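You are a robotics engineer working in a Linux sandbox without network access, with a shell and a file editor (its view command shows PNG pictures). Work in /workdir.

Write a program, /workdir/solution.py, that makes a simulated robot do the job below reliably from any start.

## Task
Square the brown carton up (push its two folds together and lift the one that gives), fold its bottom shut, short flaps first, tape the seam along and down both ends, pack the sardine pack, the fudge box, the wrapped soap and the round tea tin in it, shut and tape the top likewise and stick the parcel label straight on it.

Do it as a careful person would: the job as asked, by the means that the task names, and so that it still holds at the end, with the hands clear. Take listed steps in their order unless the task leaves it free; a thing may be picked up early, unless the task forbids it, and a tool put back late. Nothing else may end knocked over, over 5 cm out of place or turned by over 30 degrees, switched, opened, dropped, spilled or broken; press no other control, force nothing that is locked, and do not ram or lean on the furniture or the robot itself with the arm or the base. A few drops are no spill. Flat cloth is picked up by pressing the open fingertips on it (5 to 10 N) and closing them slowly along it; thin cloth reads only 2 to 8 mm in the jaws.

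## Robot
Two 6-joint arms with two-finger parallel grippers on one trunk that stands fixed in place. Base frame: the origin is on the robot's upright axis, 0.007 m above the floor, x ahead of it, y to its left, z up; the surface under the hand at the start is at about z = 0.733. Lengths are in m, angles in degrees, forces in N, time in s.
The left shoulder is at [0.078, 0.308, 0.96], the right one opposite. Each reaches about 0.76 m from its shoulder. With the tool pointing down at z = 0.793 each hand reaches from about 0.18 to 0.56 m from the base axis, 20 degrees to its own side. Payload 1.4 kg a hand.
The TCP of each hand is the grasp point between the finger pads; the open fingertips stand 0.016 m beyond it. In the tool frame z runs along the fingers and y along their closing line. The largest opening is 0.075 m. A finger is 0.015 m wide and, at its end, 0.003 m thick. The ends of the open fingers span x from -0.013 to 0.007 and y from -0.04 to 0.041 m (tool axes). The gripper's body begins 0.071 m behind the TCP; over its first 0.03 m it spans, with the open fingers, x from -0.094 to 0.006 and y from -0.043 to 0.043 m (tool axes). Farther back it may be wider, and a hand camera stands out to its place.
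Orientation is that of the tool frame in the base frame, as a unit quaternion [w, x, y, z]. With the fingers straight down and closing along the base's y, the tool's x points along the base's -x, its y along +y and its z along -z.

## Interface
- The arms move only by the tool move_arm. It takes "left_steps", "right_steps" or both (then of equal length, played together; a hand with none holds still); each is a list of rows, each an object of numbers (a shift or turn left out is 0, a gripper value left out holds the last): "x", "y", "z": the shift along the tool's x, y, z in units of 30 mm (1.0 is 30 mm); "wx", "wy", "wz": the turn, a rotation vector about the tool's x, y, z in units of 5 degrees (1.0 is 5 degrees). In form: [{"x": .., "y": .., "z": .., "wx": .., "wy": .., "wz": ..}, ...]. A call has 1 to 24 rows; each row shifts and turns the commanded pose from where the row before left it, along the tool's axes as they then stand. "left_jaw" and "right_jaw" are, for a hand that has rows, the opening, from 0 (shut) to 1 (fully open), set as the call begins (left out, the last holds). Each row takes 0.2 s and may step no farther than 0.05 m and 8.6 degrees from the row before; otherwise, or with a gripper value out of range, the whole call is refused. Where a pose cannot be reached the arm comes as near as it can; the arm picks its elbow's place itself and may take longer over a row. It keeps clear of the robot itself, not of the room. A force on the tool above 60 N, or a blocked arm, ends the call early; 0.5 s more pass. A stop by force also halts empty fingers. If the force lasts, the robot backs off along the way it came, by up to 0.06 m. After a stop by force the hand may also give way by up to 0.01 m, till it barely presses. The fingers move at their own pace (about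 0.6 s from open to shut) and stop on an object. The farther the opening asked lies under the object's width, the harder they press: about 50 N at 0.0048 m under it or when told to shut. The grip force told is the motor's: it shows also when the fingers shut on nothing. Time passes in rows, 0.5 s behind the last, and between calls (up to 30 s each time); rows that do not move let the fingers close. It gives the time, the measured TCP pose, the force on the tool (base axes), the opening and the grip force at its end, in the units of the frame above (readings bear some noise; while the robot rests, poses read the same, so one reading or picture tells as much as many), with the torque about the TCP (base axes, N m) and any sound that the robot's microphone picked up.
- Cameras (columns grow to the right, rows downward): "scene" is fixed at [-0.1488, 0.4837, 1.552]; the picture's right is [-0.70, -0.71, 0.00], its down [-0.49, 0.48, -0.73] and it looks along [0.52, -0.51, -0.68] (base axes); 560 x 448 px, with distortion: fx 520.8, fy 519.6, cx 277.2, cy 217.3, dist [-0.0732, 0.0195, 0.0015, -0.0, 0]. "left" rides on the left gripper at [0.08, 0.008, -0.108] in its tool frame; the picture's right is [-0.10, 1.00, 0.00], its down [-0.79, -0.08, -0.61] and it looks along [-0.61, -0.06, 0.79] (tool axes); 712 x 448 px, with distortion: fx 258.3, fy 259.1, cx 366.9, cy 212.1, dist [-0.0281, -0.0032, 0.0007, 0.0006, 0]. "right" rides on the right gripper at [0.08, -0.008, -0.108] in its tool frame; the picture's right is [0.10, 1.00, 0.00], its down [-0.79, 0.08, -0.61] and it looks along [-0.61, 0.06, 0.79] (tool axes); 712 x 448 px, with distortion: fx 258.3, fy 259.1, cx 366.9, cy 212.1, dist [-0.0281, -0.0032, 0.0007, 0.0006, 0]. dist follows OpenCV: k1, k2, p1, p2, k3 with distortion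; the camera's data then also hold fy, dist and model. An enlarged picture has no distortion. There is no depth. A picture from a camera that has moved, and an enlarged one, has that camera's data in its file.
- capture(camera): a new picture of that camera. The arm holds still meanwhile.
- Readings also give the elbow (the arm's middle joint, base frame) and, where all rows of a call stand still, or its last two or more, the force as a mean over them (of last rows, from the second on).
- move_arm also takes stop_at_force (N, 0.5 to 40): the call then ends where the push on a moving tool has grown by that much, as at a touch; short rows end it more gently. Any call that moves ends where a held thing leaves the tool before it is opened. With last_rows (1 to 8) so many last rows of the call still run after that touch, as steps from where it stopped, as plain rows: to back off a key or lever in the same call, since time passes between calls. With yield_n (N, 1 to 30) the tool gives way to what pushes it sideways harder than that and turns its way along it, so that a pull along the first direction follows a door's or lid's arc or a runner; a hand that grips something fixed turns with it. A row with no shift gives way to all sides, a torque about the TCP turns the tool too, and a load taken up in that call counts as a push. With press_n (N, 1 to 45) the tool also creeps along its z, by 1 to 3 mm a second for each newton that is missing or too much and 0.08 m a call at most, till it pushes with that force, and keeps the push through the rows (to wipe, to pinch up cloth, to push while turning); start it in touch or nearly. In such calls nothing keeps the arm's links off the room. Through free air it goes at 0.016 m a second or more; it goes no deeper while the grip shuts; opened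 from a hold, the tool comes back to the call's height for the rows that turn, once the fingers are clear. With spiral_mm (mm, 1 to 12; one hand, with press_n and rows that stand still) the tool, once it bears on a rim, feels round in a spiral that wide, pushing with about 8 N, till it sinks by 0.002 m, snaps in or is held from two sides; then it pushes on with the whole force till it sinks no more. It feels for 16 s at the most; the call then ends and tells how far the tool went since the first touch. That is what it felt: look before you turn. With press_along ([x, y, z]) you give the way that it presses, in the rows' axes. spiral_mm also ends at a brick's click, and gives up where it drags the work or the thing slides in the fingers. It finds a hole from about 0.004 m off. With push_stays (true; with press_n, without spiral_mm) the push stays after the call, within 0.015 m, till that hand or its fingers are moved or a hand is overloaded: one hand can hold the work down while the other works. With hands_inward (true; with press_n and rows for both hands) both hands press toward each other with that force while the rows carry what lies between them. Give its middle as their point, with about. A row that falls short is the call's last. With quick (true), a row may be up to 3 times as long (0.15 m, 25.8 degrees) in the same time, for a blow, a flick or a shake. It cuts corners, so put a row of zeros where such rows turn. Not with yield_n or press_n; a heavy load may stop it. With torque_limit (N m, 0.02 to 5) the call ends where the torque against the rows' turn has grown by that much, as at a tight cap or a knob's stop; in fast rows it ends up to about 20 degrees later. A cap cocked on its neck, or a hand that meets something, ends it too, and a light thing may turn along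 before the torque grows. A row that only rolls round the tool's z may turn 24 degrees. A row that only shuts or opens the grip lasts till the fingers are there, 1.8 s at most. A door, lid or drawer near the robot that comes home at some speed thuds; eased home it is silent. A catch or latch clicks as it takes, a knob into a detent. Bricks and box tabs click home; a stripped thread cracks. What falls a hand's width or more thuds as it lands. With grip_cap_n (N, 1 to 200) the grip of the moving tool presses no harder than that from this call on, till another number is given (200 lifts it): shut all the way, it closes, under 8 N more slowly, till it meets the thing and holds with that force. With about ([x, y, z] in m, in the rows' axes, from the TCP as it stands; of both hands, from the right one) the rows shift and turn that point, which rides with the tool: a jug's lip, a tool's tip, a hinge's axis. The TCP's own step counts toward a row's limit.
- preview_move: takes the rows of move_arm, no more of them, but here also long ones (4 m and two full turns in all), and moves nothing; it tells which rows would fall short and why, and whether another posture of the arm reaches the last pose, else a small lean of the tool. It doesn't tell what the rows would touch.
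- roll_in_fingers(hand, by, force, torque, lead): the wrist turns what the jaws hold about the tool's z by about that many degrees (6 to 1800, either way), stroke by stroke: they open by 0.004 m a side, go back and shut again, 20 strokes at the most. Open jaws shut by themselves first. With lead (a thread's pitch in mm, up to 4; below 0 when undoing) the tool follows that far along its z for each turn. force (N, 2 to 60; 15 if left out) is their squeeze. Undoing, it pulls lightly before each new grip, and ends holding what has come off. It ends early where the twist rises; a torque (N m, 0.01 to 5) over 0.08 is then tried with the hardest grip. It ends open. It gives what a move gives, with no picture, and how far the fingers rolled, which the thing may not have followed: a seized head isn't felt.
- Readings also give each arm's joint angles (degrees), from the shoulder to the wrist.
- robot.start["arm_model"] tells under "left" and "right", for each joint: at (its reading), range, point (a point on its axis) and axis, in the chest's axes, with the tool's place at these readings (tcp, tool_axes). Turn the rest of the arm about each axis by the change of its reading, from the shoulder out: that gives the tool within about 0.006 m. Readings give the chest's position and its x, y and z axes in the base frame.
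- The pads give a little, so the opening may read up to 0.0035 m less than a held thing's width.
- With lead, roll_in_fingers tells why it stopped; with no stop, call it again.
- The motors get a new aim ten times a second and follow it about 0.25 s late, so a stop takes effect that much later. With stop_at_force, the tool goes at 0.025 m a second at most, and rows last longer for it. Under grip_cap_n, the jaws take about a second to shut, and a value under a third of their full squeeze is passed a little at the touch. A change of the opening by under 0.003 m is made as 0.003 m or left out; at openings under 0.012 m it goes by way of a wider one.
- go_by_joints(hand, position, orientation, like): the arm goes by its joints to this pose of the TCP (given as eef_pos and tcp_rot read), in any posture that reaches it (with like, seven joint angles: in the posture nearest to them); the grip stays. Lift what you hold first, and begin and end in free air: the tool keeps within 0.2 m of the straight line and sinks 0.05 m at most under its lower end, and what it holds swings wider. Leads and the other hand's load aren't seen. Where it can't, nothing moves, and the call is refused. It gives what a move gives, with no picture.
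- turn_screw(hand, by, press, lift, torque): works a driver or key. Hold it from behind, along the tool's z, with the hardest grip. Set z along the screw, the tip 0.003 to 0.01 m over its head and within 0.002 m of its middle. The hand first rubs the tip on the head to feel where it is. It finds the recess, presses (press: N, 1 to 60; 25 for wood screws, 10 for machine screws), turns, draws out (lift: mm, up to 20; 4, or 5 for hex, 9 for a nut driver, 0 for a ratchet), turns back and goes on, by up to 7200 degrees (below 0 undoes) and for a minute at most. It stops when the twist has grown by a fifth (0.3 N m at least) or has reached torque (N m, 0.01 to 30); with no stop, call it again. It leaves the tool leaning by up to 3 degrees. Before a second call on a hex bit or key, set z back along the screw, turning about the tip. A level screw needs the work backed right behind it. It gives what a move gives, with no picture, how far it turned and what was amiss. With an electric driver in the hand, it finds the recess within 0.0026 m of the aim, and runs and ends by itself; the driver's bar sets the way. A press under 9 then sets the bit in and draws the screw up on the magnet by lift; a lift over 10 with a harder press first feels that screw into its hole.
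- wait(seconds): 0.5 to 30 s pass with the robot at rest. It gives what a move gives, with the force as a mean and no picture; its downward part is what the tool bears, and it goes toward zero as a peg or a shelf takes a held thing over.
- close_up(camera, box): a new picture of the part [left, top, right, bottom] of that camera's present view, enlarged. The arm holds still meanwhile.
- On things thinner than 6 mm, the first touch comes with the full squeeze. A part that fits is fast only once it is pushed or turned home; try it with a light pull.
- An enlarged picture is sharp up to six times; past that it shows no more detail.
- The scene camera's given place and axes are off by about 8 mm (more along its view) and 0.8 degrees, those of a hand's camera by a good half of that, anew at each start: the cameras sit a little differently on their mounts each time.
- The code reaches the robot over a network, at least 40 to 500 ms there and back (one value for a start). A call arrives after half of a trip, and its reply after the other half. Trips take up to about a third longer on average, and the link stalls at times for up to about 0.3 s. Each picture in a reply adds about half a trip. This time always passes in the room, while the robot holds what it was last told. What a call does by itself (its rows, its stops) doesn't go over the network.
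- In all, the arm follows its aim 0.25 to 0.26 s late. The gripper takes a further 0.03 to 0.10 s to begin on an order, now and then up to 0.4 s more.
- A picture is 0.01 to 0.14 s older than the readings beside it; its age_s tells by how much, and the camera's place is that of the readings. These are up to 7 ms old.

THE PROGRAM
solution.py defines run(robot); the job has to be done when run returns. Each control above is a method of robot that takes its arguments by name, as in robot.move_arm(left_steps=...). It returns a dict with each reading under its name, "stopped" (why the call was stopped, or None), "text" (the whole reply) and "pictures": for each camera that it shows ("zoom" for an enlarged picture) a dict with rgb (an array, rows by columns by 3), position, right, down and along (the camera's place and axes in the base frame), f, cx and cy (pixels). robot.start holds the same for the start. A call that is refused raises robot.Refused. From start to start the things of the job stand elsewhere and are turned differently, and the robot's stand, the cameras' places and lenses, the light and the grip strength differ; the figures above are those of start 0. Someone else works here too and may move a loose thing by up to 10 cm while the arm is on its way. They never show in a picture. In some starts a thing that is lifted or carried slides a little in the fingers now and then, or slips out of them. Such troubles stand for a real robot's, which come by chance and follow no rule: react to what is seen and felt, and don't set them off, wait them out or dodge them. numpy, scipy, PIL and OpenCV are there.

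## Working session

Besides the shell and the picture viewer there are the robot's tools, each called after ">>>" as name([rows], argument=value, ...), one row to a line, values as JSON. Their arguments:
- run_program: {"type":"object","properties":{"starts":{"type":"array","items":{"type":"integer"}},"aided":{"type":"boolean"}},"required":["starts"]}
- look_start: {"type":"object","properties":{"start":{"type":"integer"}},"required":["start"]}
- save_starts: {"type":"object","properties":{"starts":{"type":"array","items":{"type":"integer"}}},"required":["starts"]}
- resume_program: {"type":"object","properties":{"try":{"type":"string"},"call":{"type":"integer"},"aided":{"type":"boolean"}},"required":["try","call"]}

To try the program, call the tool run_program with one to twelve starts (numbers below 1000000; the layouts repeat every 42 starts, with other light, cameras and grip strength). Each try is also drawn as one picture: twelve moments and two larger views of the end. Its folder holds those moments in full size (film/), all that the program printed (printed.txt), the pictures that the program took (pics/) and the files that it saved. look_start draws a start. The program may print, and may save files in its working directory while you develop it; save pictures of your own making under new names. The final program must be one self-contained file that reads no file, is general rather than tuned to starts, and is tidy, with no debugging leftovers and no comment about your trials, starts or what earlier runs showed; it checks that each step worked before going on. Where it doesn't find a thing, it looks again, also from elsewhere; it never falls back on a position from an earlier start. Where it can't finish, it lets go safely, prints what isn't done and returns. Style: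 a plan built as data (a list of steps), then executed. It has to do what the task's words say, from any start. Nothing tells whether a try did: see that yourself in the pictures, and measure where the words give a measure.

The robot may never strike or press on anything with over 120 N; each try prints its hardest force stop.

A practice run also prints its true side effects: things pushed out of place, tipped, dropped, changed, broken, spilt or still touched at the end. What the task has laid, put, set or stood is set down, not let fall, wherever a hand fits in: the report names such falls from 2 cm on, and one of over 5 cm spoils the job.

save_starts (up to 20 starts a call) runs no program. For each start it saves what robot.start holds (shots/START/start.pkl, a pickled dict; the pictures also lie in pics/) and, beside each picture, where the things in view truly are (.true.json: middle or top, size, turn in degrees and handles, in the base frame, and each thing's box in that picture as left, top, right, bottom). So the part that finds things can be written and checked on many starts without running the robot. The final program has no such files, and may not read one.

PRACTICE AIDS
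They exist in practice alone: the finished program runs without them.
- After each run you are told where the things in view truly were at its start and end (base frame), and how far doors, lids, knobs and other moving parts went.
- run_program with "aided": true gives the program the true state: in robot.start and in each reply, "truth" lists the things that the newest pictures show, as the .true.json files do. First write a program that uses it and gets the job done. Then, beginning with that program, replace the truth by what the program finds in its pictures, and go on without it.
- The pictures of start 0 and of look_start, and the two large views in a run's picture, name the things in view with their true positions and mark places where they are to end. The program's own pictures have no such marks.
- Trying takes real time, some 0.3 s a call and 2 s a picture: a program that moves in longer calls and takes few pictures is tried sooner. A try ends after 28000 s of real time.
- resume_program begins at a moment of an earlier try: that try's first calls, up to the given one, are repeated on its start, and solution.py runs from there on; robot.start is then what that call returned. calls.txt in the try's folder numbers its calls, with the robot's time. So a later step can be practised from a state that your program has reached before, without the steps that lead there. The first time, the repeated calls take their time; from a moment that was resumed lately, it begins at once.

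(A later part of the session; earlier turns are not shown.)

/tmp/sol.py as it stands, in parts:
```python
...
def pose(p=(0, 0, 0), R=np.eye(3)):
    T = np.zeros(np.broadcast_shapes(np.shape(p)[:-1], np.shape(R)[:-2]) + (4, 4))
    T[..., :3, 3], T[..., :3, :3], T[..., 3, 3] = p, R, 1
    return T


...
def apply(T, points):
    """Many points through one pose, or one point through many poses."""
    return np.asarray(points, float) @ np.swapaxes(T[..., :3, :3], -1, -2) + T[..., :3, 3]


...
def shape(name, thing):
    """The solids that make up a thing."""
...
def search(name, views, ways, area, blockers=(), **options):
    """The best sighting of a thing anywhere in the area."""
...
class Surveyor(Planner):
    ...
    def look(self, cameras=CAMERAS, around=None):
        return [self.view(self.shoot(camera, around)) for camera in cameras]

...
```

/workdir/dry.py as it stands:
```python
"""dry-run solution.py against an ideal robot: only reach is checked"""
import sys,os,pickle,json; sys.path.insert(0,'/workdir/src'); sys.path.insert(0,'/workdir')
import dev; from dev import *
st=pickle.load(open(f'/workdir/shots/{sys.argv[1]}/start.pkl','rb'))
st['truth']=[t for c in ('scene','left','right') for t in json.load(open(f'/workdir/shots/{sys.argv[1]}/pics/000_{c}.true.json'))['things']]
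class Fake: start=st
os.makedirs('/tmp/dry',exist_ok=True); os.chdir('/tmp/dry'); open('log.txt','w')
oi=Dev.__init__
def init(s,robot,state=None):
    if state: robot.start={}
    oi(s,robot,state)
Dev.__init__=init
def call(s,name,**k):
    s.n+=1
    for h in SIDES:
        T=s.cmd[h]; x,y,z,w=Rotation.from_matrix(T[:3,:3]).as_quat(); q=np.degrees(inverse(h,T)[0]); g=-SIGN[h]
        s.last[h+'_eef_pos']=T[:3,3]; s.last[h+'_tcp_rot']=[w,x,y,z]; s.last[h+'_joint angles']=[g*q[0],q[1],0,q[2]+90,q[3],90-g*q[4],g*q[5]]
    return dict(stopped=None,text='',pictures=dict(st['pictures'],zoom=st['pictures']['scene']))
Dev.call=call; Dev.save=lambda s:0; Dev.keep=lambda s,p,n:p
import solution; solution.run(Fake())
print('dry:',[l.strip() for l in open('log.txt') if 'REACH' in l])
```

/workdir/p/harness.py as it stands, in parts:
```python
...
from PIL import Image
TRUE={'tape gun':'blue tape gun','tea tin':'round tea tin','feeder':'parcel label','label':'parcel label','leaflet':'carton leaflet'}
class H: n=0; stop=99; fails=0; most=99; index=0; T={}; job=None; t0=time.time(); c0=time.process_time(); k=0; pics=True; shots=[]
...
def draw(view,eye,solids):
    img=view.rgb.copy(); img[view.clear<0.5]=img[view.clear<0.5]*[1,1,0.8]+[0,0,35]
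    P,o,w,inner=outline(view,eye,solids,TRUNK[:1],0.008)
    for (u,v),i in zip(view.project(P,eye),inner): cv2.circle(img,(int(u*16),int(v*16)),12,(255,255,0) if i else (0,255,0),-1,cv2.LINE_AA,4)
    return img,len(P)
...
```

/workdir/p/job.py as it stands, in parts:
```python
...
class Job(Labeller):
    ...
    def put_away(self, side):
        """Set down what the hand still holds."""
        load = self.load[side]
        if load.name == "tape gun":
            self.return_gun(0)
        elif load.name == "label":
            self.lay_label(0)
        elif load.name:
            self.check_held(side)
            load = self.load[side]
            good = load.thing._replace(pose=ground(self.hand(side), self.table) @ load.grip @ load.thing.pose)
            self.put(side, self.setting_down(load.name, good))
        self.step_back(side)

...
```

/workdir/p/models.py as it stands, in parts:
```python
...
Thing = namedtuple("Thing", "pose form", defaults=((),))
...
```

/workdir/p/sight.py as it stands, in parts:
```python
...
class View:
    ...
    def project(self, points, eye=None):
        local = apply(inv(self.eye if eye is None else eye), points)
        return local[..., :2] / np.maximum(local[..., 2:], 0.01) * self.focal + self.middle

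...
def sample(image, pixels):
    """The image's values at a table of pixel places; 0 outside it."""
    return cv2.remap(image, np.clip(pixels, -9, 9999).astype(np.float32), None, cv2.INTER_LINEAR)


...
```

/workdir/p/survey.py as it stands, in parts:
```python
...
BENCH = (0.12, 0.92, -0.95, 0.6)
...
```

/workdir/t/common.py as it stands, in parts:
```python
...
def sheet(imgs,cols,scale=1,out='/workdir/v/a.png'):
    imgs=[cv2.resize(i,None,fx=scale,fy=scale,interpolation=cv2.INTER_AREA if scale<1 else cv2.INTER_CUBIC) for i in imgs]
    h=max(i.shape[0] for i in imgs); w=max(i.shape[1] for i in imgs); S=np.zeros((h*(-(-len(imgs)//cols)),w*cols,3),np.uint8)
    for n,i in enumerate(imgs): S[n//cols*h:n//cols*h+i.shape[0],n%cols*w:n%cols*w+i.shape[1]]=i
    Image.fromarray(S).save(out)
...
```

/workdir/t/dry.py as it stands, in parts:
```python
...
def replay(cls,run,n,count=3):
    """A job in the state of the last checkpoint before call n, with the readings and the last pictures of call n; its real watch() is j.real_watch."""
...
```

```bash
cd /workdir; sed -n 1,250p p/sight.py; cat t/common.py; grep -n "def distance" -A14 p/geometry.py; grep -n "def corners" -A6 p/geometry.py
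```

```text
from arms import *

# ---------------------------------------------------------------- seeing

# Hue, its tolerance, and the least and the greatest saturation, in log colour ratios against the picture's grey.
COLOURS = {"card": (54, 27, 0.17, 0.68), "tape": (52, 22, 0.55, 1.5), "yellow": (81, 13, 0.65, 3.0),
           "orange": (61, 15, 0.55, 2.0), "blue": (-136, 22, 0.3, 2.0), "purple": (-57, 20, 0.18, 2.0),
           "pink": (-13, 24, 0.2, 0.9), "green": (138, 20, 0.25, 2.0)}


def prism(sides):
    """Face normals, the ends of the edges and the faces beside them, for a prism round the unit cylinder."""
    ring = rot(Z, np.arange(sides) * 360 / sides)
    tips = ring @ [1, math.tan(math.pi / sides), 0]
    edges = [((tips[i] - Z, tips[i] + Z), (i, (i + 1) % sides)) for i in range(sides)]
    edges += [((tips[i - 1] + s * Z, tips[i] + s * Z), (i, sides + (s < 0))) for i in range(sides) for s in (1, -1)]
    return np.vstack([ring @ X, Z, -Z]), np.array([e[0] for e in edges]), np.array([e[1] for e in edges])


PRISMS = {sides: prism(sides) for sides in (4, 24)}


def cast(eye, rays, solids):
    """For each ray: how many of its lengths off it meets a solid, and that face's normal."""
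    depth, normal = np.full(len(rays), 1e3), np.zeros((len(rays), 3))
    for solid in solids:
        faces = PRISMS[solid.sides][0] / solid.half @ solid.pose[:3, :3].T
        slope = rays @ faces.T + 1e-9
        t = (1 - faces @ (eye - solid.pose[:3, 3])) / slope
        entry = np.where(slope < 0, t, -1)
        first = entry.max(1)
        hit = (first > 0) & (first < np.where(slope > 0, t, 1e3).min(1)) & (first < depth)
        depth[hit], normal[hit] = first[hit], unit(faces)[entry[hit].argmax(1)]
    return depth, normal


class View:
    """A picture without distortion, its camera's pose, and the nudges by which that pose may be off."""

    def __init__(self, picture, eye, doubt, lumps=(), grey=None):
        self.eye, self.doubt, self.shares = eye, doubt, {}
        self.focal = np.array([picture["f"], picture.get("fy", picture["f"])])
        self.middle = np.array([picture["cx"], picture["cy"]])
        self.rgb = np.ascontiguousarray(picture["rgb"])
        self.clear = np.pad(np.ones(np.array(self.rgb.shape[:2]) - 6, np.float32), 3)
        if picture.get("dist") is not None:
            lens = np.vstack([np.c_[np.diag(self.focal), self.middle], Z])
            self.rgb, self.clear = (cv2.undistort(a, lens, np.array(picture["dist"], float)) for a in (self.rgb, self.clear))
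        logs = np.log(cv2.GaussianBlur(self.rgb.astype(np.float32), (0, 0), 0.8) + 6)
        self.tones = logs @ np.float32([[1, 0, 1 / 3], [-1, 1, 1 / 3], [0, -1, 1 / 3]])
        self.grey = self.find_grey() if grey is None else grey
        self.tones -= np.float32([*self.grey, np.median(self.tones[::4, ::4, 2])])
        self.slopes = [cv2.Sobel(self.tones, -1, *way, scale=1000).astype(np.int16) for way in ((1, 0), (0, 1))]
        ring = (rot(Z, np.arange(0, 360, 30)) @ X)
        for centres, radii in lumps:
            ahead = apply(inv(eye), centres)[:, 2] > radii + 0.005
            if ahead.any():
                across = axes(centres[ahead] - eye[:3, 3], eye[:3, 0] + 0.01 * eye[:3, 1])
                rim = centres[ahead, None] + radii[ahead, None, None] * (ring @ np.swapaxes(across, 1, 2))
                cv2.fillConvexPoly(self.clear, cv2.convexHull(self.project(rim.reshape(-1, 3)).astype(np.int32)), 0)

    def find_grey(self):
        tones = self.tones[::4, ::4].reshape(-1, 3)
        tints, grey = tones[tones[:, 2] > 3.2, :2], np.array([0.03, 0.08])
        for width in (0.12, 0.1, 0.08, 0.07, 0.06, 0.06):
            weight = np.exp(-((tints - grey) ** 2).sum(1) / (2 * width ** 2)) + 1e-12
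            grey = weight @ tints / weight.sum()
        return grey

    def share(self, colour):
        """How well each pixel goes with a colour, from 0 to 1."""
        if colour not in self.shares:
            a, b, light = cv2.split(self.tones)
            depth = np.hypot(a, b) + 1e-3
            if colour == "white":
                share = np.clip((light - 0.15) / 0.25, 0, 1) * np.exp(-(depth / 0.2) ** 4)
            elif colour == "dark":
                share = np.clip((-0.25 - light) / 0.3, 0, 1) * np.exp(-(depth / 0.4) ** 4)
            else:
                hue, width, least, most = COLOURS[colour]
                off = wrap(np.degrees(np.arctan2(b, a)) - hue) / width
                share = np.exp(-off ** 4 - 0.7 * (least / depth) ** 4 - 0.7 * (depth / most) ** 8)
            self.shares[colour] = share.astype(np.float32)
        return self.shares[colour]

    def project(self, points, eye=None):
        local = apply(inv(self.eye if eye is None else eye), points)
        return local[..., :2] / np.maximum(local[..., 2:], 0.01) * self.focal + self.middle

    def rays(self, pixels, eye=None):
        flat = (pixels - self.middle) / self.focal
        return np.c_[flat, np.ones(len(flat))] @ (self.eye if eye is None else eye)[:3, :3].T


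def sample(image, pixels):
    """The image's values at a table of pixel places; 0 outside it."""
    return cv2.remap(image, np.clip(pixels, -9, 9999).astype(np.float32), None, cv2.INTER_LINEAR)


def outline(view, eye, solids, blockers, spacing):
    """Points on the solids' edges in sight: place, solid, outward way in the picture, and whether the rest lies behind."""
    found = []
    for n, solid in enumerate(solids):
        normals, ends, beside = PRISMS[solid.sides]
        facing = (normals @ (apply(inv(solid.pose), eye[:3, 3]) / solid.half) > 1)[beside].sum(1)
        sharp = (facing == 2) & (min(solid.half) > 0.004) & ((solid.sides == 4) | (beside[:, 1] >= solid.sides))
        pick = np.flatnonzero((facing == 1) | sharp)
        a, b = np.swapaxes(apply(solid.pose, ends[pick] * solid.half), 0, 1)
        counts = np.maximum(np.linalg.norm(b - a, axis=1) / spacing + 0.3, solid.sides > 4).astype(int)
        if solid.colour and counts.any():
            edge = np.repeat(np.arange(len(pick)), counts)
            along = np.concatenate([(np.arange(c) + 0.5) / max(c, 1) for c in counts])[:, None]
            found.append(np.c_[a[edge] + along * (b - a)[edge], unit(b - a)[edge], np.full(len(edge), n), sharp[pick][edge]])
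    found = np.concatenate(found + [np.zeros((0, 8))])
    points, owner, inner = found[:, :3], found[:, 6].astype(int), found[:, 7] > 0
    pixels = view.project(points, eye)
    way = unit(view.project(points + 1e-3 * found[:, 3:6], eye) - pixels)[:, ::-1] * [1, -1]
    middles = np.array([s.pose[:3, 3] for s in solids])[owner]
    way *= np.sign((way * (pixels - view.project(0.99 * points + 0.01 * middles, eye))).sum(1))[:, None]
    rays = points - eye[:3, 3]
    seen = (apply(inv(eye), points)[:, 2] > 0.05) & (cast(eye[:3, 3], unit(rays), solids + blockers)[0] > np.linalg.norm(rays, axis=1) - 0.0015)
    if len(points):
        seen &= sample(view.clear, pixels[:, None] + np.array([[-4], [0], [4]]) * way[:, None]).min(1) > 0.9
    points, owner, inner, pixels, way = (a[seen] for a in (points, owner, inner, pixels, way))
    step = way * np.maximum(1.5, view.focal[0] * 0.003 / np.linalg.norm(points - eye[:3, 3], axis=1))[:, None]
    beyond = view.rays(pixels + step, eye)
    depth, normal = cast(eye[:3, 3], beyond, [s for s in solids if s.colour])
    alike = (normal * cast(eye[:3, 3], view.rays(pixels - step, eye), solids)[1]).sum(1) > 0.93
    flush = alike & (np.abs(((eye[:3, 3] + depth[:, None] * beyond - points) * normal).sum(1)) < 0.002)
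    return points[~flush], owner[~flush], way[~flush], (inner | (depth < 10))[~flush]


def edges_near(view, pixels, way, inner, colours, span):
    """The four likeliest edges across each point: how many pixels off they lie, and how likely they are."""
    steps = np.arange(-span - 4, span + 5)
    line = pixels[:, None] + steps[:, None] * way[:, None]
    side = (way[:, ::-1] * [1, -1])[:, None]
    gx, gy = (sum(sample(g, line + k * side) / 24000 for k in (-2.5, 0, 2.5)) for g in view.slopes)
    across = np.linalg.norm(gx * way[:, None, :1] + gy * way[:, None, 1:], axis=2)
    along = np.linalg.norm(gx * side[..., :1] + gy * side[..., 1:], axis=2)
    share = np.zeros_like(across)
    for colour in set(colours):
        share[colours == colour] = sample(view.share(colour), line[colours == colour])
    inside, outside = np.maximum(share[:, :-8], share[:, 2:-6]), np.minimum(share[:, 8:], share[:, 6:-2])
    before, at, after = across[:, 3:-5], across[:, 4:-4], across[:, 5:-3]
    crisp = np.maximum(at - 1.5 * along[:, 4:-4] - 0.004, 0)
    weight = crisp / (crisp + 0.012) * ((at > before) & (at >= after)) * sample(view.clear, line[:, 4:-4])
    weight *= np.where(inner[:, None], 0.7 * np.maximum(inside, outside) * (0.5 + 0.5 * np.minimum(inside, outside)),
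                       (0.1 + 0.9 * inside) * (1 - 0.6 * outside))
    place = steps[4:-4] + np.clip(0.5 * (after - before) / np.maximum(2 * at - before - after, 1e-6), -0.5, 0.5)
    best = np.argsort(-weight * (1 - 0.3 * np.abs(steps[4:-4]) / span), axis=1)[:, :4]
    return np.take_along_axis(place, best, 1), np.take_along_axis(weight, best, 1)


Fit = namedtuple("Fit", "values spread match count eyes grasp proof")


def fit(views, build, guess, spread, blockers=(), spacing=0.012, spans=(30, 12, 6, 4)):
    """Set the values of a model, build(values) -> solids, so that its edges lie on those in the views.

    Gives the values, their spread, the share of the edge points that were found, their number,
    the cameras' poses as corrected, for each camera how firmly its picture fixes that pose,
    and for each solid by how much its edges that were found outweigh those that were not."""
    guess, spread, size = np.array(guess, float), np.array(spread, float), len(guess)
    z, chance = np.zeros(size + 6 * len(views)), np.random.default_rng(0)
    own = [slice(size + 6 * k, size + 6 * k + 6) for k in range(len(views))]
    for span in spans:
        values = guess + spread * z[:size]
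        solids = build(values)
        shapes = np.array([[s.pose[:3] * [*s.half, 1] for s in model]
                           for model in [solids] + [build(values + 0.01 * step) for step in np.diag(spread)]])
        back = np.linalg.inv(shapes[0, :, :, :3])
        rows = []
        for view, part in zip(views, own):
            eye = view.eye @ nudge(view.doubt @ z[part])
            points, owner, way, inner = outline(view, eye, solids, list(blockers), spacing)
            if len(points):
                pixels, J = view.project(points, eye), np.zeros((len(points), len(z)))
                local = np.c_[np.einsum("nij,nj->ni", back[owner], points - shapes[0, owner, :, 3]), np.ones(len(points))]
                J[:, :size] = 100 * ((view.project(np.einsum("pnij,nj->pni", shapes[1:, owner], local), eye) - pixels) * way).sum(2).T
                J[:, part] = np.transpose([100 * ((view.project(points, eye @ nudge(0.01 * v)) - pixels) * way).sum(1) for v in view.doubt.T])
                colours = np.array([s.colour or "" for s in solids])[owner]
                grain = np.hypot(0.7, 0.001 * view.focal[0] / apply(inv(eye), points)[:, 2])
                rows.append((J, *edges_near(view, pixels, way, inner, colours, int(span * max(1, np.median(grain)))), grain, inner, owner))
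        if not rows:
            return Fit(guess, spread, 0.0, 0, [view.eye for view in views], [np.zeros((6, 6))] * len(views), np.zeros(len(solids)))
        J, place, weight, grain, inner, owner = (np.concatenate(column) for column in zip(*rows))
        J, place = J / grain[:, None], place / grain[:, None]
        tries = 1 if span < 10 else 16
        steps = chance.normal(size=(tries, len(z))) * np.minimum(1, 0.3 * span / (np.abs(J).max(0) + 1e-9))
        steps[:2] = 0
        widest = span * np.resize([0.4, 0.15], tries)[:, None]
        for level in np.linspace(1, 0, 4 + span // 3):
            width = 1.2 * np.maximum(widest / 1.2, 1) ** level
            miss = place - (steps @ J.T)[..., None]
            belief = weight * np.exp(-0.5 * (miss / width[..., None]) ** 2)
            total = belief.sum(2) + 1e-9
            trust = 0.25 * total / (total + 0.15) / width ** 2
            H = (J.T * trust[:, None]) @ J + np.eye(len(z))
            pull = (trust * (belief * miss).sum(2) / total) @ J - z - steps
            steps = steps + np.linalg.solve(H, pull[..., None])[..., 0]
        hit = (weight * np.exp(-0.5 * ((place - (steps @ J.T)[..., None]) / 2) ** 2)).max(2)
        best = np.argmax(hit.sum(1) - ((z + steps) ** 2).sum(1))
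        z = z + steps[best]
    grasp = [np.linalg.inv(v.doubt).T @ (H[best, p, p] - np.eye(6)) @ np.linalg.inv(v.doubt) for v, p in zip(views, own)]
    return Fit(guess + spread * z[:size], spread * np.sqrt(np.diag(np.linalg.inv(H[best]))[:size]),
               hit[best].sum() / (1 - 0.6 * inner).sum(), len(J), [v.eye @ nudge(v.doubt @ z[p]) for v, p in zip(views, own)], grasp,
               np.bincount(owner, hit[best] - 0.35 * (1 - 0.6 * inner), len(solids)))


def likely_places(views, solids, area, yaws, count):
    """The shifts and turns on the table that best cover the solids' colours; area is (x0, x1, y0, y1)."""
    cell, chance = 0.01, np.random.default_rng(0)
    solids = [solid for solid in solids if solid.colour]
    sizes = np.array([np.prod(np.sort(solid.half)[1:]) ** 0.5 for solid in solids])
    probes = []
    for solid in (solids[n] for n in chance.choice(len(solids), 60, p=sizes / sizes.sum())):
        probes.append((apply(solid.pose, chance.uniform(-0.85, 0.85, 3) * solid.half), solid.colour, 1.0))
        ray = probes[-1][0] + np.outer(np.arange(0, 0.6, 0.004), rot(Z, chance.uniform(0, 360)) @ X)
        probes.append((ray[np.argmax(np.min([distance(ray, s) for s in solids], 0) > 0.025)], solid.colour, -0.7))
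    rim = int(np.abs([p[:2] for p, _, _ in probes]).max() * 1.42 / cell) + 2
    xs, ys = (np.arange(low - rim * cell, high + rim * cell, cell) for low, high in (area[:2], area[2:]))
    layers, scores = {}, np.zeros((len(yaws), len(xs) - 2 * rim, len(ys) - 2 * rim), np.float32)
    for point, colour, weight in probes:
        key = colour, round(point[2] / 0.02) * 0.02
        if key not in layers:
            cells = np.stack(np.broadcast_arrays(xs[:, None], ys, key[1]), -1)
            seen = [(sample(v.clear, pixels), sample(v.share(colour), pixels)) for v in views for pixels in [v.project(cells)]]
            layers[key] = sum(clear * share for clear, share in seen) / (0.5 + sum(clear for clear, _ in seen))
        for score, (i, j) in zip(scores, np.round((rot(Z, yaws) @ point)[:, :2] / cell).astype(int) + rim):
            score += weight * layers[key][i:i + score.shape[0], j:j + score.shape[1]]
    places = []
    for _ in range(count):
        k, i, j = np.unravel_index(scores.argmax(), scores.shape)
        places.append(pose([xs[i + rim], ys[j + rim], 0], rot(Z, yaws[k])))
        scores[np.abs(wrap(yaws - yaws[k])) < 25, max(0, i - 4):i + 5, max(0, j - 4):j + 5] = -99
    return places


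def coverage(views, eyes, solids, blockers):
    """How well the solids' faces in sight show their colours, from 0 to 1."""
    total, count = 0.0, 1.0
    for solid in solids:
        points = apply(solid.pose, grid(*[(-0.6, 0, 0.6) if h > 0.004 else [0] for h in solid.half]) * solid.half)
        others = [s for s in solids if s is not solid] + list(blockers)
        for view, eye in zip(views, eyes) if solid.colour else ():
            pixels, rays = view.project(points, eye)[None], points - eye[:3, 3]
            seen = sample(view.clear, pixels)[0] * (cast(eye[:3, 3], rays, others)[0] >= cast(eye[:3, 3], rays, [solid])[0])
            total, count = total + seen @ sample(view.share(solid.colour), pixels)[0], count + seen.sum()
    return total / count
import sys,glob,pickle,time,json; sys.path.insert(0,'/workdir/p')
from models import *
from PIL import Image
np.set_printoptions(precision=4, suppress=True, linewidth=190)
def eye_of(p): return pose(p['position'],axes(p['along'],p['right']))
def draw(view,eye,solids,blockers=(),col=(0,255,0),img=None,spacing=0.006):
    img=view.rgb.copy() if img is None else img
    img[view.clear<0.5]=img[view.clear<0.5]*[1,1,0.6]+[0,0,70]
    P,o,w,inner=outline(view,eye,solids,list(blockers),spacing)
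    for (u,v),i in zip(view.project(P,eye),inner): cv2.circle(img,(int(u*16),int(v*16)),12,(255,255,0) if i else col,-1,cv2.LINE_AA,4)
    return img
def sheet(imgs,cols,scale=1,out='/workdir/v/a.png'):
    imgs=[cv2.resize(i,None,fx=scale,fy=scale,interpolation=cv2.INTER_AREA if scale<1 else cv2.INTER_CUBIC) for i in imgs]
    h=max(i.shape[0] for i in imgs); w=max(i.shape[1] for i in imgs); S=np.zeros((h*(-(-len(imgs)//cols)),w*cols,3),np.uint8)
    for n,i in enumerate(imgs): S[n//cols*h:n//cols*h+i.shape[0],n%cols*w:n%cols*w+i.shape[1]]=i
    Image.fromarray(S).save(out)
def text(img,s): cv2.putText(img,s,(5,25),0,0.8,(255,255,255),2); return img
def lumps_of(last,cam): return [l for k in SIDES for l in arm_lumps(k,joints_from_reading(k,last[k+'_joint angles']),last[k+'_grip_width'],k==cam)]
def topview(things,extra=(),tag='',S=380):
    img=np.full((int(.9*S),int(1.4*S),3),245,np.uint8); px=lambda P:(np.c_[.48-P[:,1],.95-P[:,0]]*S).astype(np.int32)
    for k in SIDES:
        for r in (.02,.5): cv2.circle(img,tuple(int(a) for a in px(SHOULDER[k][None])[0]),int(r*S),(190,190,190),1)
    cv2.line(img,(0,int(.79*S)),(999,int(.79*S)),(150,150,150),1)
    C={'card':(170,120,60),'yellow':(220,190,0),'purple':(120,40,150),'pink':(240,130,160),'green':(30,130,50),'orange':(240,130,0),'blue':(30,80,200),'white':(0,170,170),'dark':(0,0,0),None:(150,150,150)}
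    for s in [s for n,t in things.items() for s in shape(n,t)]+list(extra):
        P=apply(s.pose,PRISMS[s.sides][1].reshape(-1,3)*s.half); cv2.polylines(img,[cv2.convexHull(px(P))],True,C.get(s.colour,s.colour),1,cv2.LINE_AA)
    cv2.putText(img,tag,(5,22),0,0.7,(0,0,0),2); return img
114:def distance(points, solid):
115-    """How far points lie outside the solid's box (below 0: inside)."""
116-    d = np.abs((points - solid.pose[:3, 3]) @ solid.pose[:3, :3]) - solid.half
117-    outside = np.maximum(d, 0)
118-    deepest = np.maximum(np.maximum(d[..., 0], d[..., 1]), d[..., 2])
119-    return np.sqrt(np.einsum("...k,...k", outside, outside)) + np.minimum(deepest, 0)
110:def corners(solids):
111-    return np.concatenate([apply(s.pose, grid((-1, 1), (-1, 1), (-1, 1)) * s.half) for s in solids])
112-
113-
114-def distance(points, solid):
115-    """How far points lie outside the solid's box (below 0: inside)."""
116-    d = np.abs((points - solid.pose[:3, 3]) @ solid.pose[:3, :3]) - solid.half
```

```bash
cd /workdir/t; cat > gunflip.py <<'EOF'
from dry import *
from job import *
import harness
j=replay(Job,'092_start10',706,2); v1=j.look()
j2=replay(Job,'092_start10',709,2); v2=j2.look()
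j3=replay(Job,'092_start10',703,2); v3=j3.look()
print(harness.H.T['blue tape gun'])
views=[v1[1],v2[0],v3[0]]
way=Thing(pose((j.table+.029)*Z,rot(X,180)))
seen=search('tape gun',views,[way],BENCH,[])
print(seen.score,seen.fit.match,seen.thing.pose)
G=seen.thing.pose; I=[]
for v,e in zip(views,seen.fit.eyes):
    xs,ys=np.meshgrid(np.arange(-.32,.04,.0005),np.arange(-.05,.13,.0005))
    P=apply(G,np.stack([xs,ys,np.full_like(xs,-.029)],-1))
    img=sample(v.rgb,v.project(P,e)).copy()
    for x in np.arange(-.3,.04,.05): cv2.line(img,(int((x+.32)*2000),0),(int((x+.32)*2000),999),(0,255,0),1)
    for y in np.arange(0,.13,.05): cv2.line(img,(0,int((y+.05)*2000)),(999,int((y+.05)*2000)),(0,255,0),1)
    I+=[img,draw(v,e,shape('tape gun',seen.thing))]
sheet(I,2,0.9)
EOF
python3 gunflip.py
```

```text
{'name': 'blue tape gun', 'centre': [0.664, -0.571, 0.768], 'size': [0.307, 0.125, 0.058], 'yaw': 121.0, 'tilt': 175, 'foot_top_z': [0.726, 0.81], 'handles': [[0.698, -0.66, 0.762]], 'n': 703}
0.25930026563741965 0.4728964411324121 [[-0.4668  0.8844  0.001   0.553 ]
 [ 0.8844  0.4668  0.0019 -0.473 ]
 [ 0.0012  0.0018 -1.      0.7701]
 [ 0.      0.      0.      1.    ]]
```

View /workdir/v/a.png

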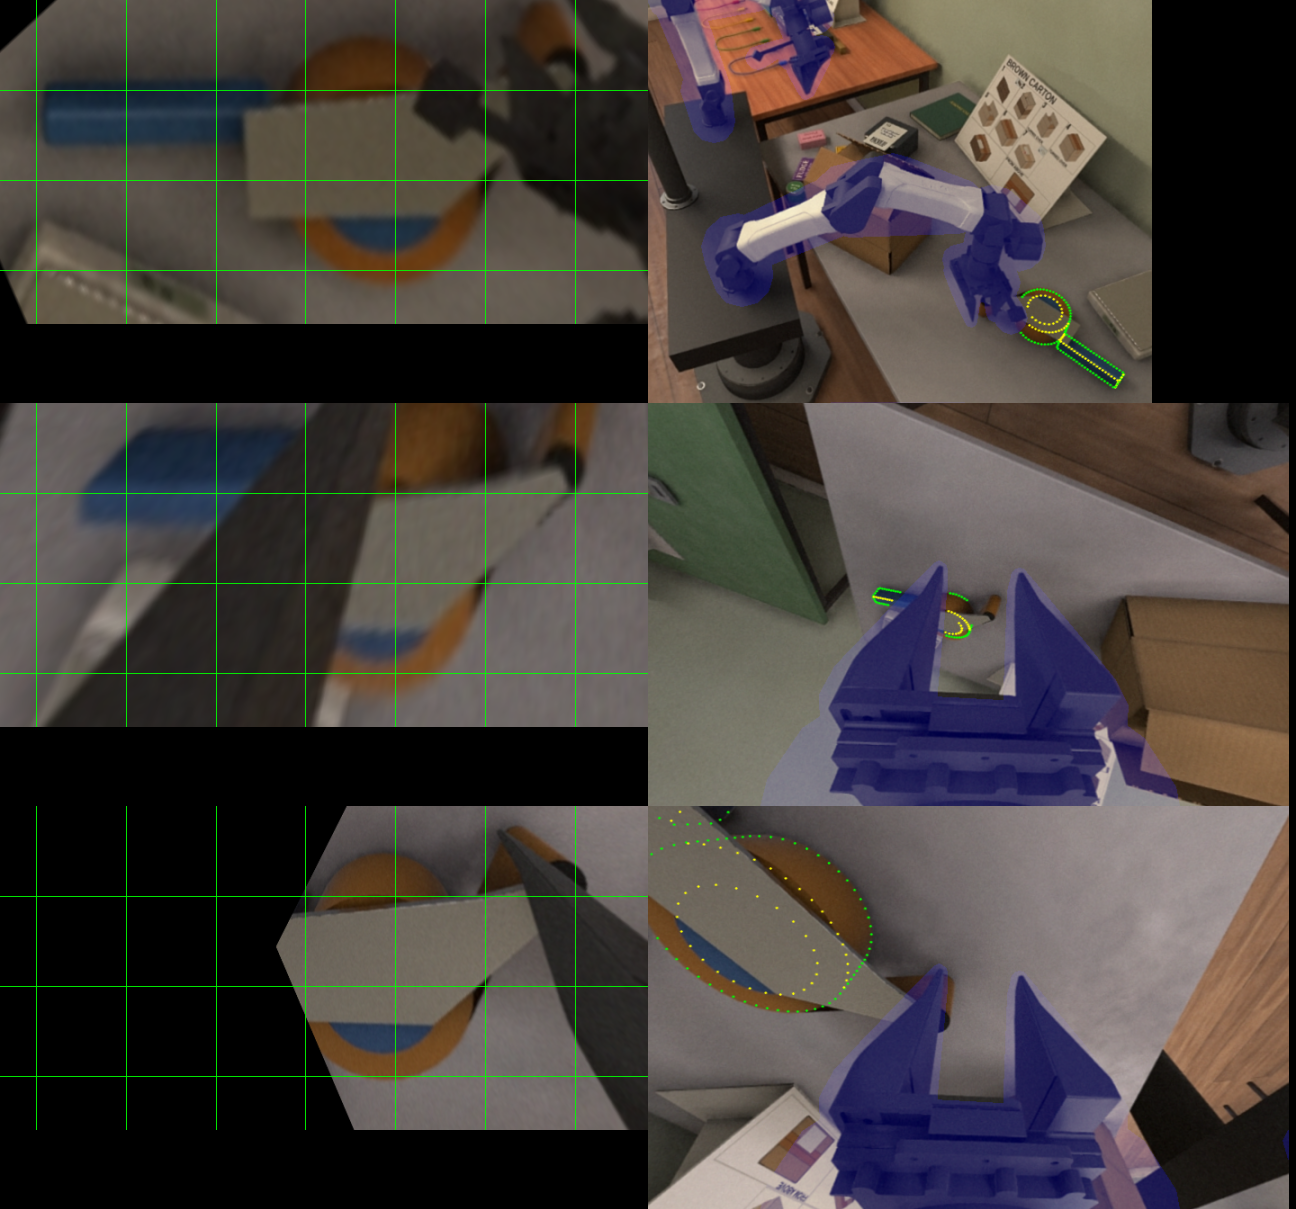

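```bash
cd /workdir; cat stub_keep.py; cat mk.sh; grep STEP runs/092_start10/log.txt | tail -4; cat p/arms.py | sed -n 1,60p; sed -n 1,112p p/geometry.py | grep -A3 "^def axes\|^def pose\|^def turn\|^def grid\|^def blend"
```

```text
import os; os.environ['OPENBLAS_NUM_THREADS']='1'
import sys; sys.path.insert(0,'/workdir/snap/1799082123')
from job import *
import harness
def run(robot):
    harness.H.stop,harness.H.most=99,9
    j,i=harness.begin(Job,robot)
    try: log('LEFT',[s.what for s in j.carry_out(PLAN)][:1])
    except Exception: log('CRASH',harness.traceback.format_exc()[-900:])
#!/bin/bash
# mk.sh [stop index] [most failures] : write the dev stub as solution.py (modules are frozen in a snapshot so that p/ may be edited during a run)
S=/workdir/snap/$(date +%s); mkdir -p $S; cp /workdir/p/*.py $S
cat > /workdir/solution.py <<F
import os; os.environ['OPENBLAS_NUM_THREADS']='1'
import sys; sys.path.insert(0,'$S')
from job import *
import harness
def run(robot):
    harness.H.stop,harness.H.most=${1:-99},${2:-99}
    j,i=harness.begin(Job,robot)
    try: log('LEFT',[s.what for s in j.carry_out(PLAN)][:1])
    except Exception: log('CRASH',harness.traceback.format_exc()[-900:])
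F
451 STEP 6 fold_short | sim 701 wall 836 cpu 102
558 STEP 6 fold_short | sim 850 wall 1016 cpu 118
602 STEP 7 fold_long | sim 905 wall 1064 cpu 124
637 STEP 8 set_for_taping | sim 973 wall 1136 cpu 148
from geometry import *

# ---------------------------------------------------------------- the robot's build

SIDES = ("left", "right")
SIGN = {"left": 1.0, "right": -1.0}
OTHER = {"left": "right", "right": "left"}

# Joint vectors are in radians: base yaw, three pitches, wrist yaw, roll; all right-handed,
# and zero with the upper arm upright and the rest pointing ahead.
UPPER, FORE, FORE_UP, WRIST, HAND, HAND_SIDE = 0.264, 0.245, 0.06, 0.074, 0.1663, 0.044
LINKS = pose([[0, 0, 0], [0.02, 0, 0], [0, 0, UPPER], [FORE, 0, FORE_UP], [WRIST, 0, 0], [0, 0, 0]])
JOINT_AXES = (2, 1, 1, 1, 2, 0)
TOOL = pose([HAND, 0, -HAND_SIDE], np.column_stack([-Z, Y, X]))
SHOULDER = {side: np.array([0.06, 0.3 * SIGN[side], 0.96]) for side in SIDES}
LOW = {"left": np.radians([-173, -88, -88, -88, -88, -118]), "right": np.radians([-148, -88, -88, -88, -88, -118])}
HIGH = {"left": np.radians([148, 118, 85, 88, 88, 118]), "right": np.radians([173, 118, 85, 88, 88, 118])}
STIFFNESS = np.array([80.0, 80, 80, 10, 10, 10])
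FRICTION = np.radians([0.4, 1.0, 1.0, 1.2, 1.2, 1.2])
MOUNT = {side: pose([0.08, 0.008 * s, -0.108], axes([-0.61, -0.06 * s, 0.79], [-0.1 * s, 1, 0])) for side, s in SIGN.items()}
TRUE_AT = np.radians([0, 10, 16, 64, 0, 0])
TIP = np.array([-0.003, 0.0, 0.016])
ARM_BALLS = {1: np.array([(0, 0, 0.065, 0.042), (0, 0, 0.13, 0.042), (0, 0, 0.2, 0.042)]),
             2: np.array([(0, 0, 0, 0.055), (0.06, 0, 0.06, 0.045), (0.12, 0, 0.06, 0.038), (0.18, 0, 0.06, 0.038), (0.02, 0, 0.045, 0.08)]),
             3: np.array([(0, 0, 0, 0.045), (0.03, 0, 0.05, 0.035), (0.074, 0, 0.06, 0.037)])}
POLE = np.outer([-0.09, -0.04, 0.02], Z)
TRUNK = [Solid(pose([0, 0, 0.82]), (0.165, 0.42, 0.036)), Solid(pose([-0.05, 0, 1.2]), (0.05, 0.1, 0.4))]


def hand_parts(opening):
    """Balls (x, y, z, radius) in the tool frame that cover the two fingers, the body, the motor and the camera."""
    finger = []
    for s in (0.0, 0.2, 0.45, 0.7, 0.95):
        r = 0.0015 + 0.011 * s
        finger += [(x, opening / 2 + r, 0.0145 - 0.078 * s, r) for x in np.linspace(0.005 - r, r - 0.010 - 0.078 * s, 2 + (s > 0.5))]
    return [np.array(finger), np.array(finger) * [1, -1, 1, 1],
            grid((-0.008, -0.044, -0.080), (-0.029, 0.029), [-0.085], [0.016]),
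            grid([-0.044], [0], (-0.12, -0.15, -0.175), [0.032]),
            np.vstack([grid((0.005, 0.023, 0.041, 0.059), [0], [-0.122], [0.008]), (0.088, 0, -0.118, 0.018)])]


def carry(T, balls):
    """Centres of balls that ride on one pose or many."""
    return balls[:, :3] @ np.swapaxes(T[..., :3, :3], -1, -2) + T[..., None, :3, 3]


def outreach(q):
    """How far the wrist's middle is ahead of the arm's upright axis. Near that, the robot loses track of the posture."""
    pitches = np.cumsum(q[..., 1:4], -1)
    return 0.02 + np.sin(pitches) @ [UPPER, FORE_UP, 0] + np.cos(pitches) @ [0, FORE, WRIST]


class Arm:
    """An arm's geometry. Its trim holds the offsets of its joints, and nudges of its camera and of its stand.

    The stand is placed so that the offsets leave the TCP where it is read in the posture TRUE_AT.
    Joint vectors, poses and trims may be single or come in arrays."""

    def __init__(self, side, trim=np.zeros(18)):
        self.side, self.offsets, self.mount = side, trim[..., :6], MOUNT[side] @ nudge(trim[..., 6:12])
def pose(p=(0, 0, 0), R=np.eye(3)):
    T = np.zeros(np.broadcast_shapes(np.shape(p)[:-1], np.shape(R)[:-2]) + (4, 4))
    T[..., :3, 3], T[..., :3, :3], T[..., 3, 3] = p, R, 1
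    return T
--
def turn(axis, degrees):
    return pose(R=rot(axis, degrees))


--
def axes(z, x=None, y=None):
    """Rotation with this z axis, and its x (or y) axis as near as can be to the given one."""
    z = unit(z)
    x = np.cross(y, z) if x is None else np.asarray(x, float)
--
def blend(A, B, share):
    return A @ nudge(np.multiply.outer(share, offset(A, B)))


--
def grid(*ranges):
    return np.array(list(itertools.product(*ranges)), float)
```

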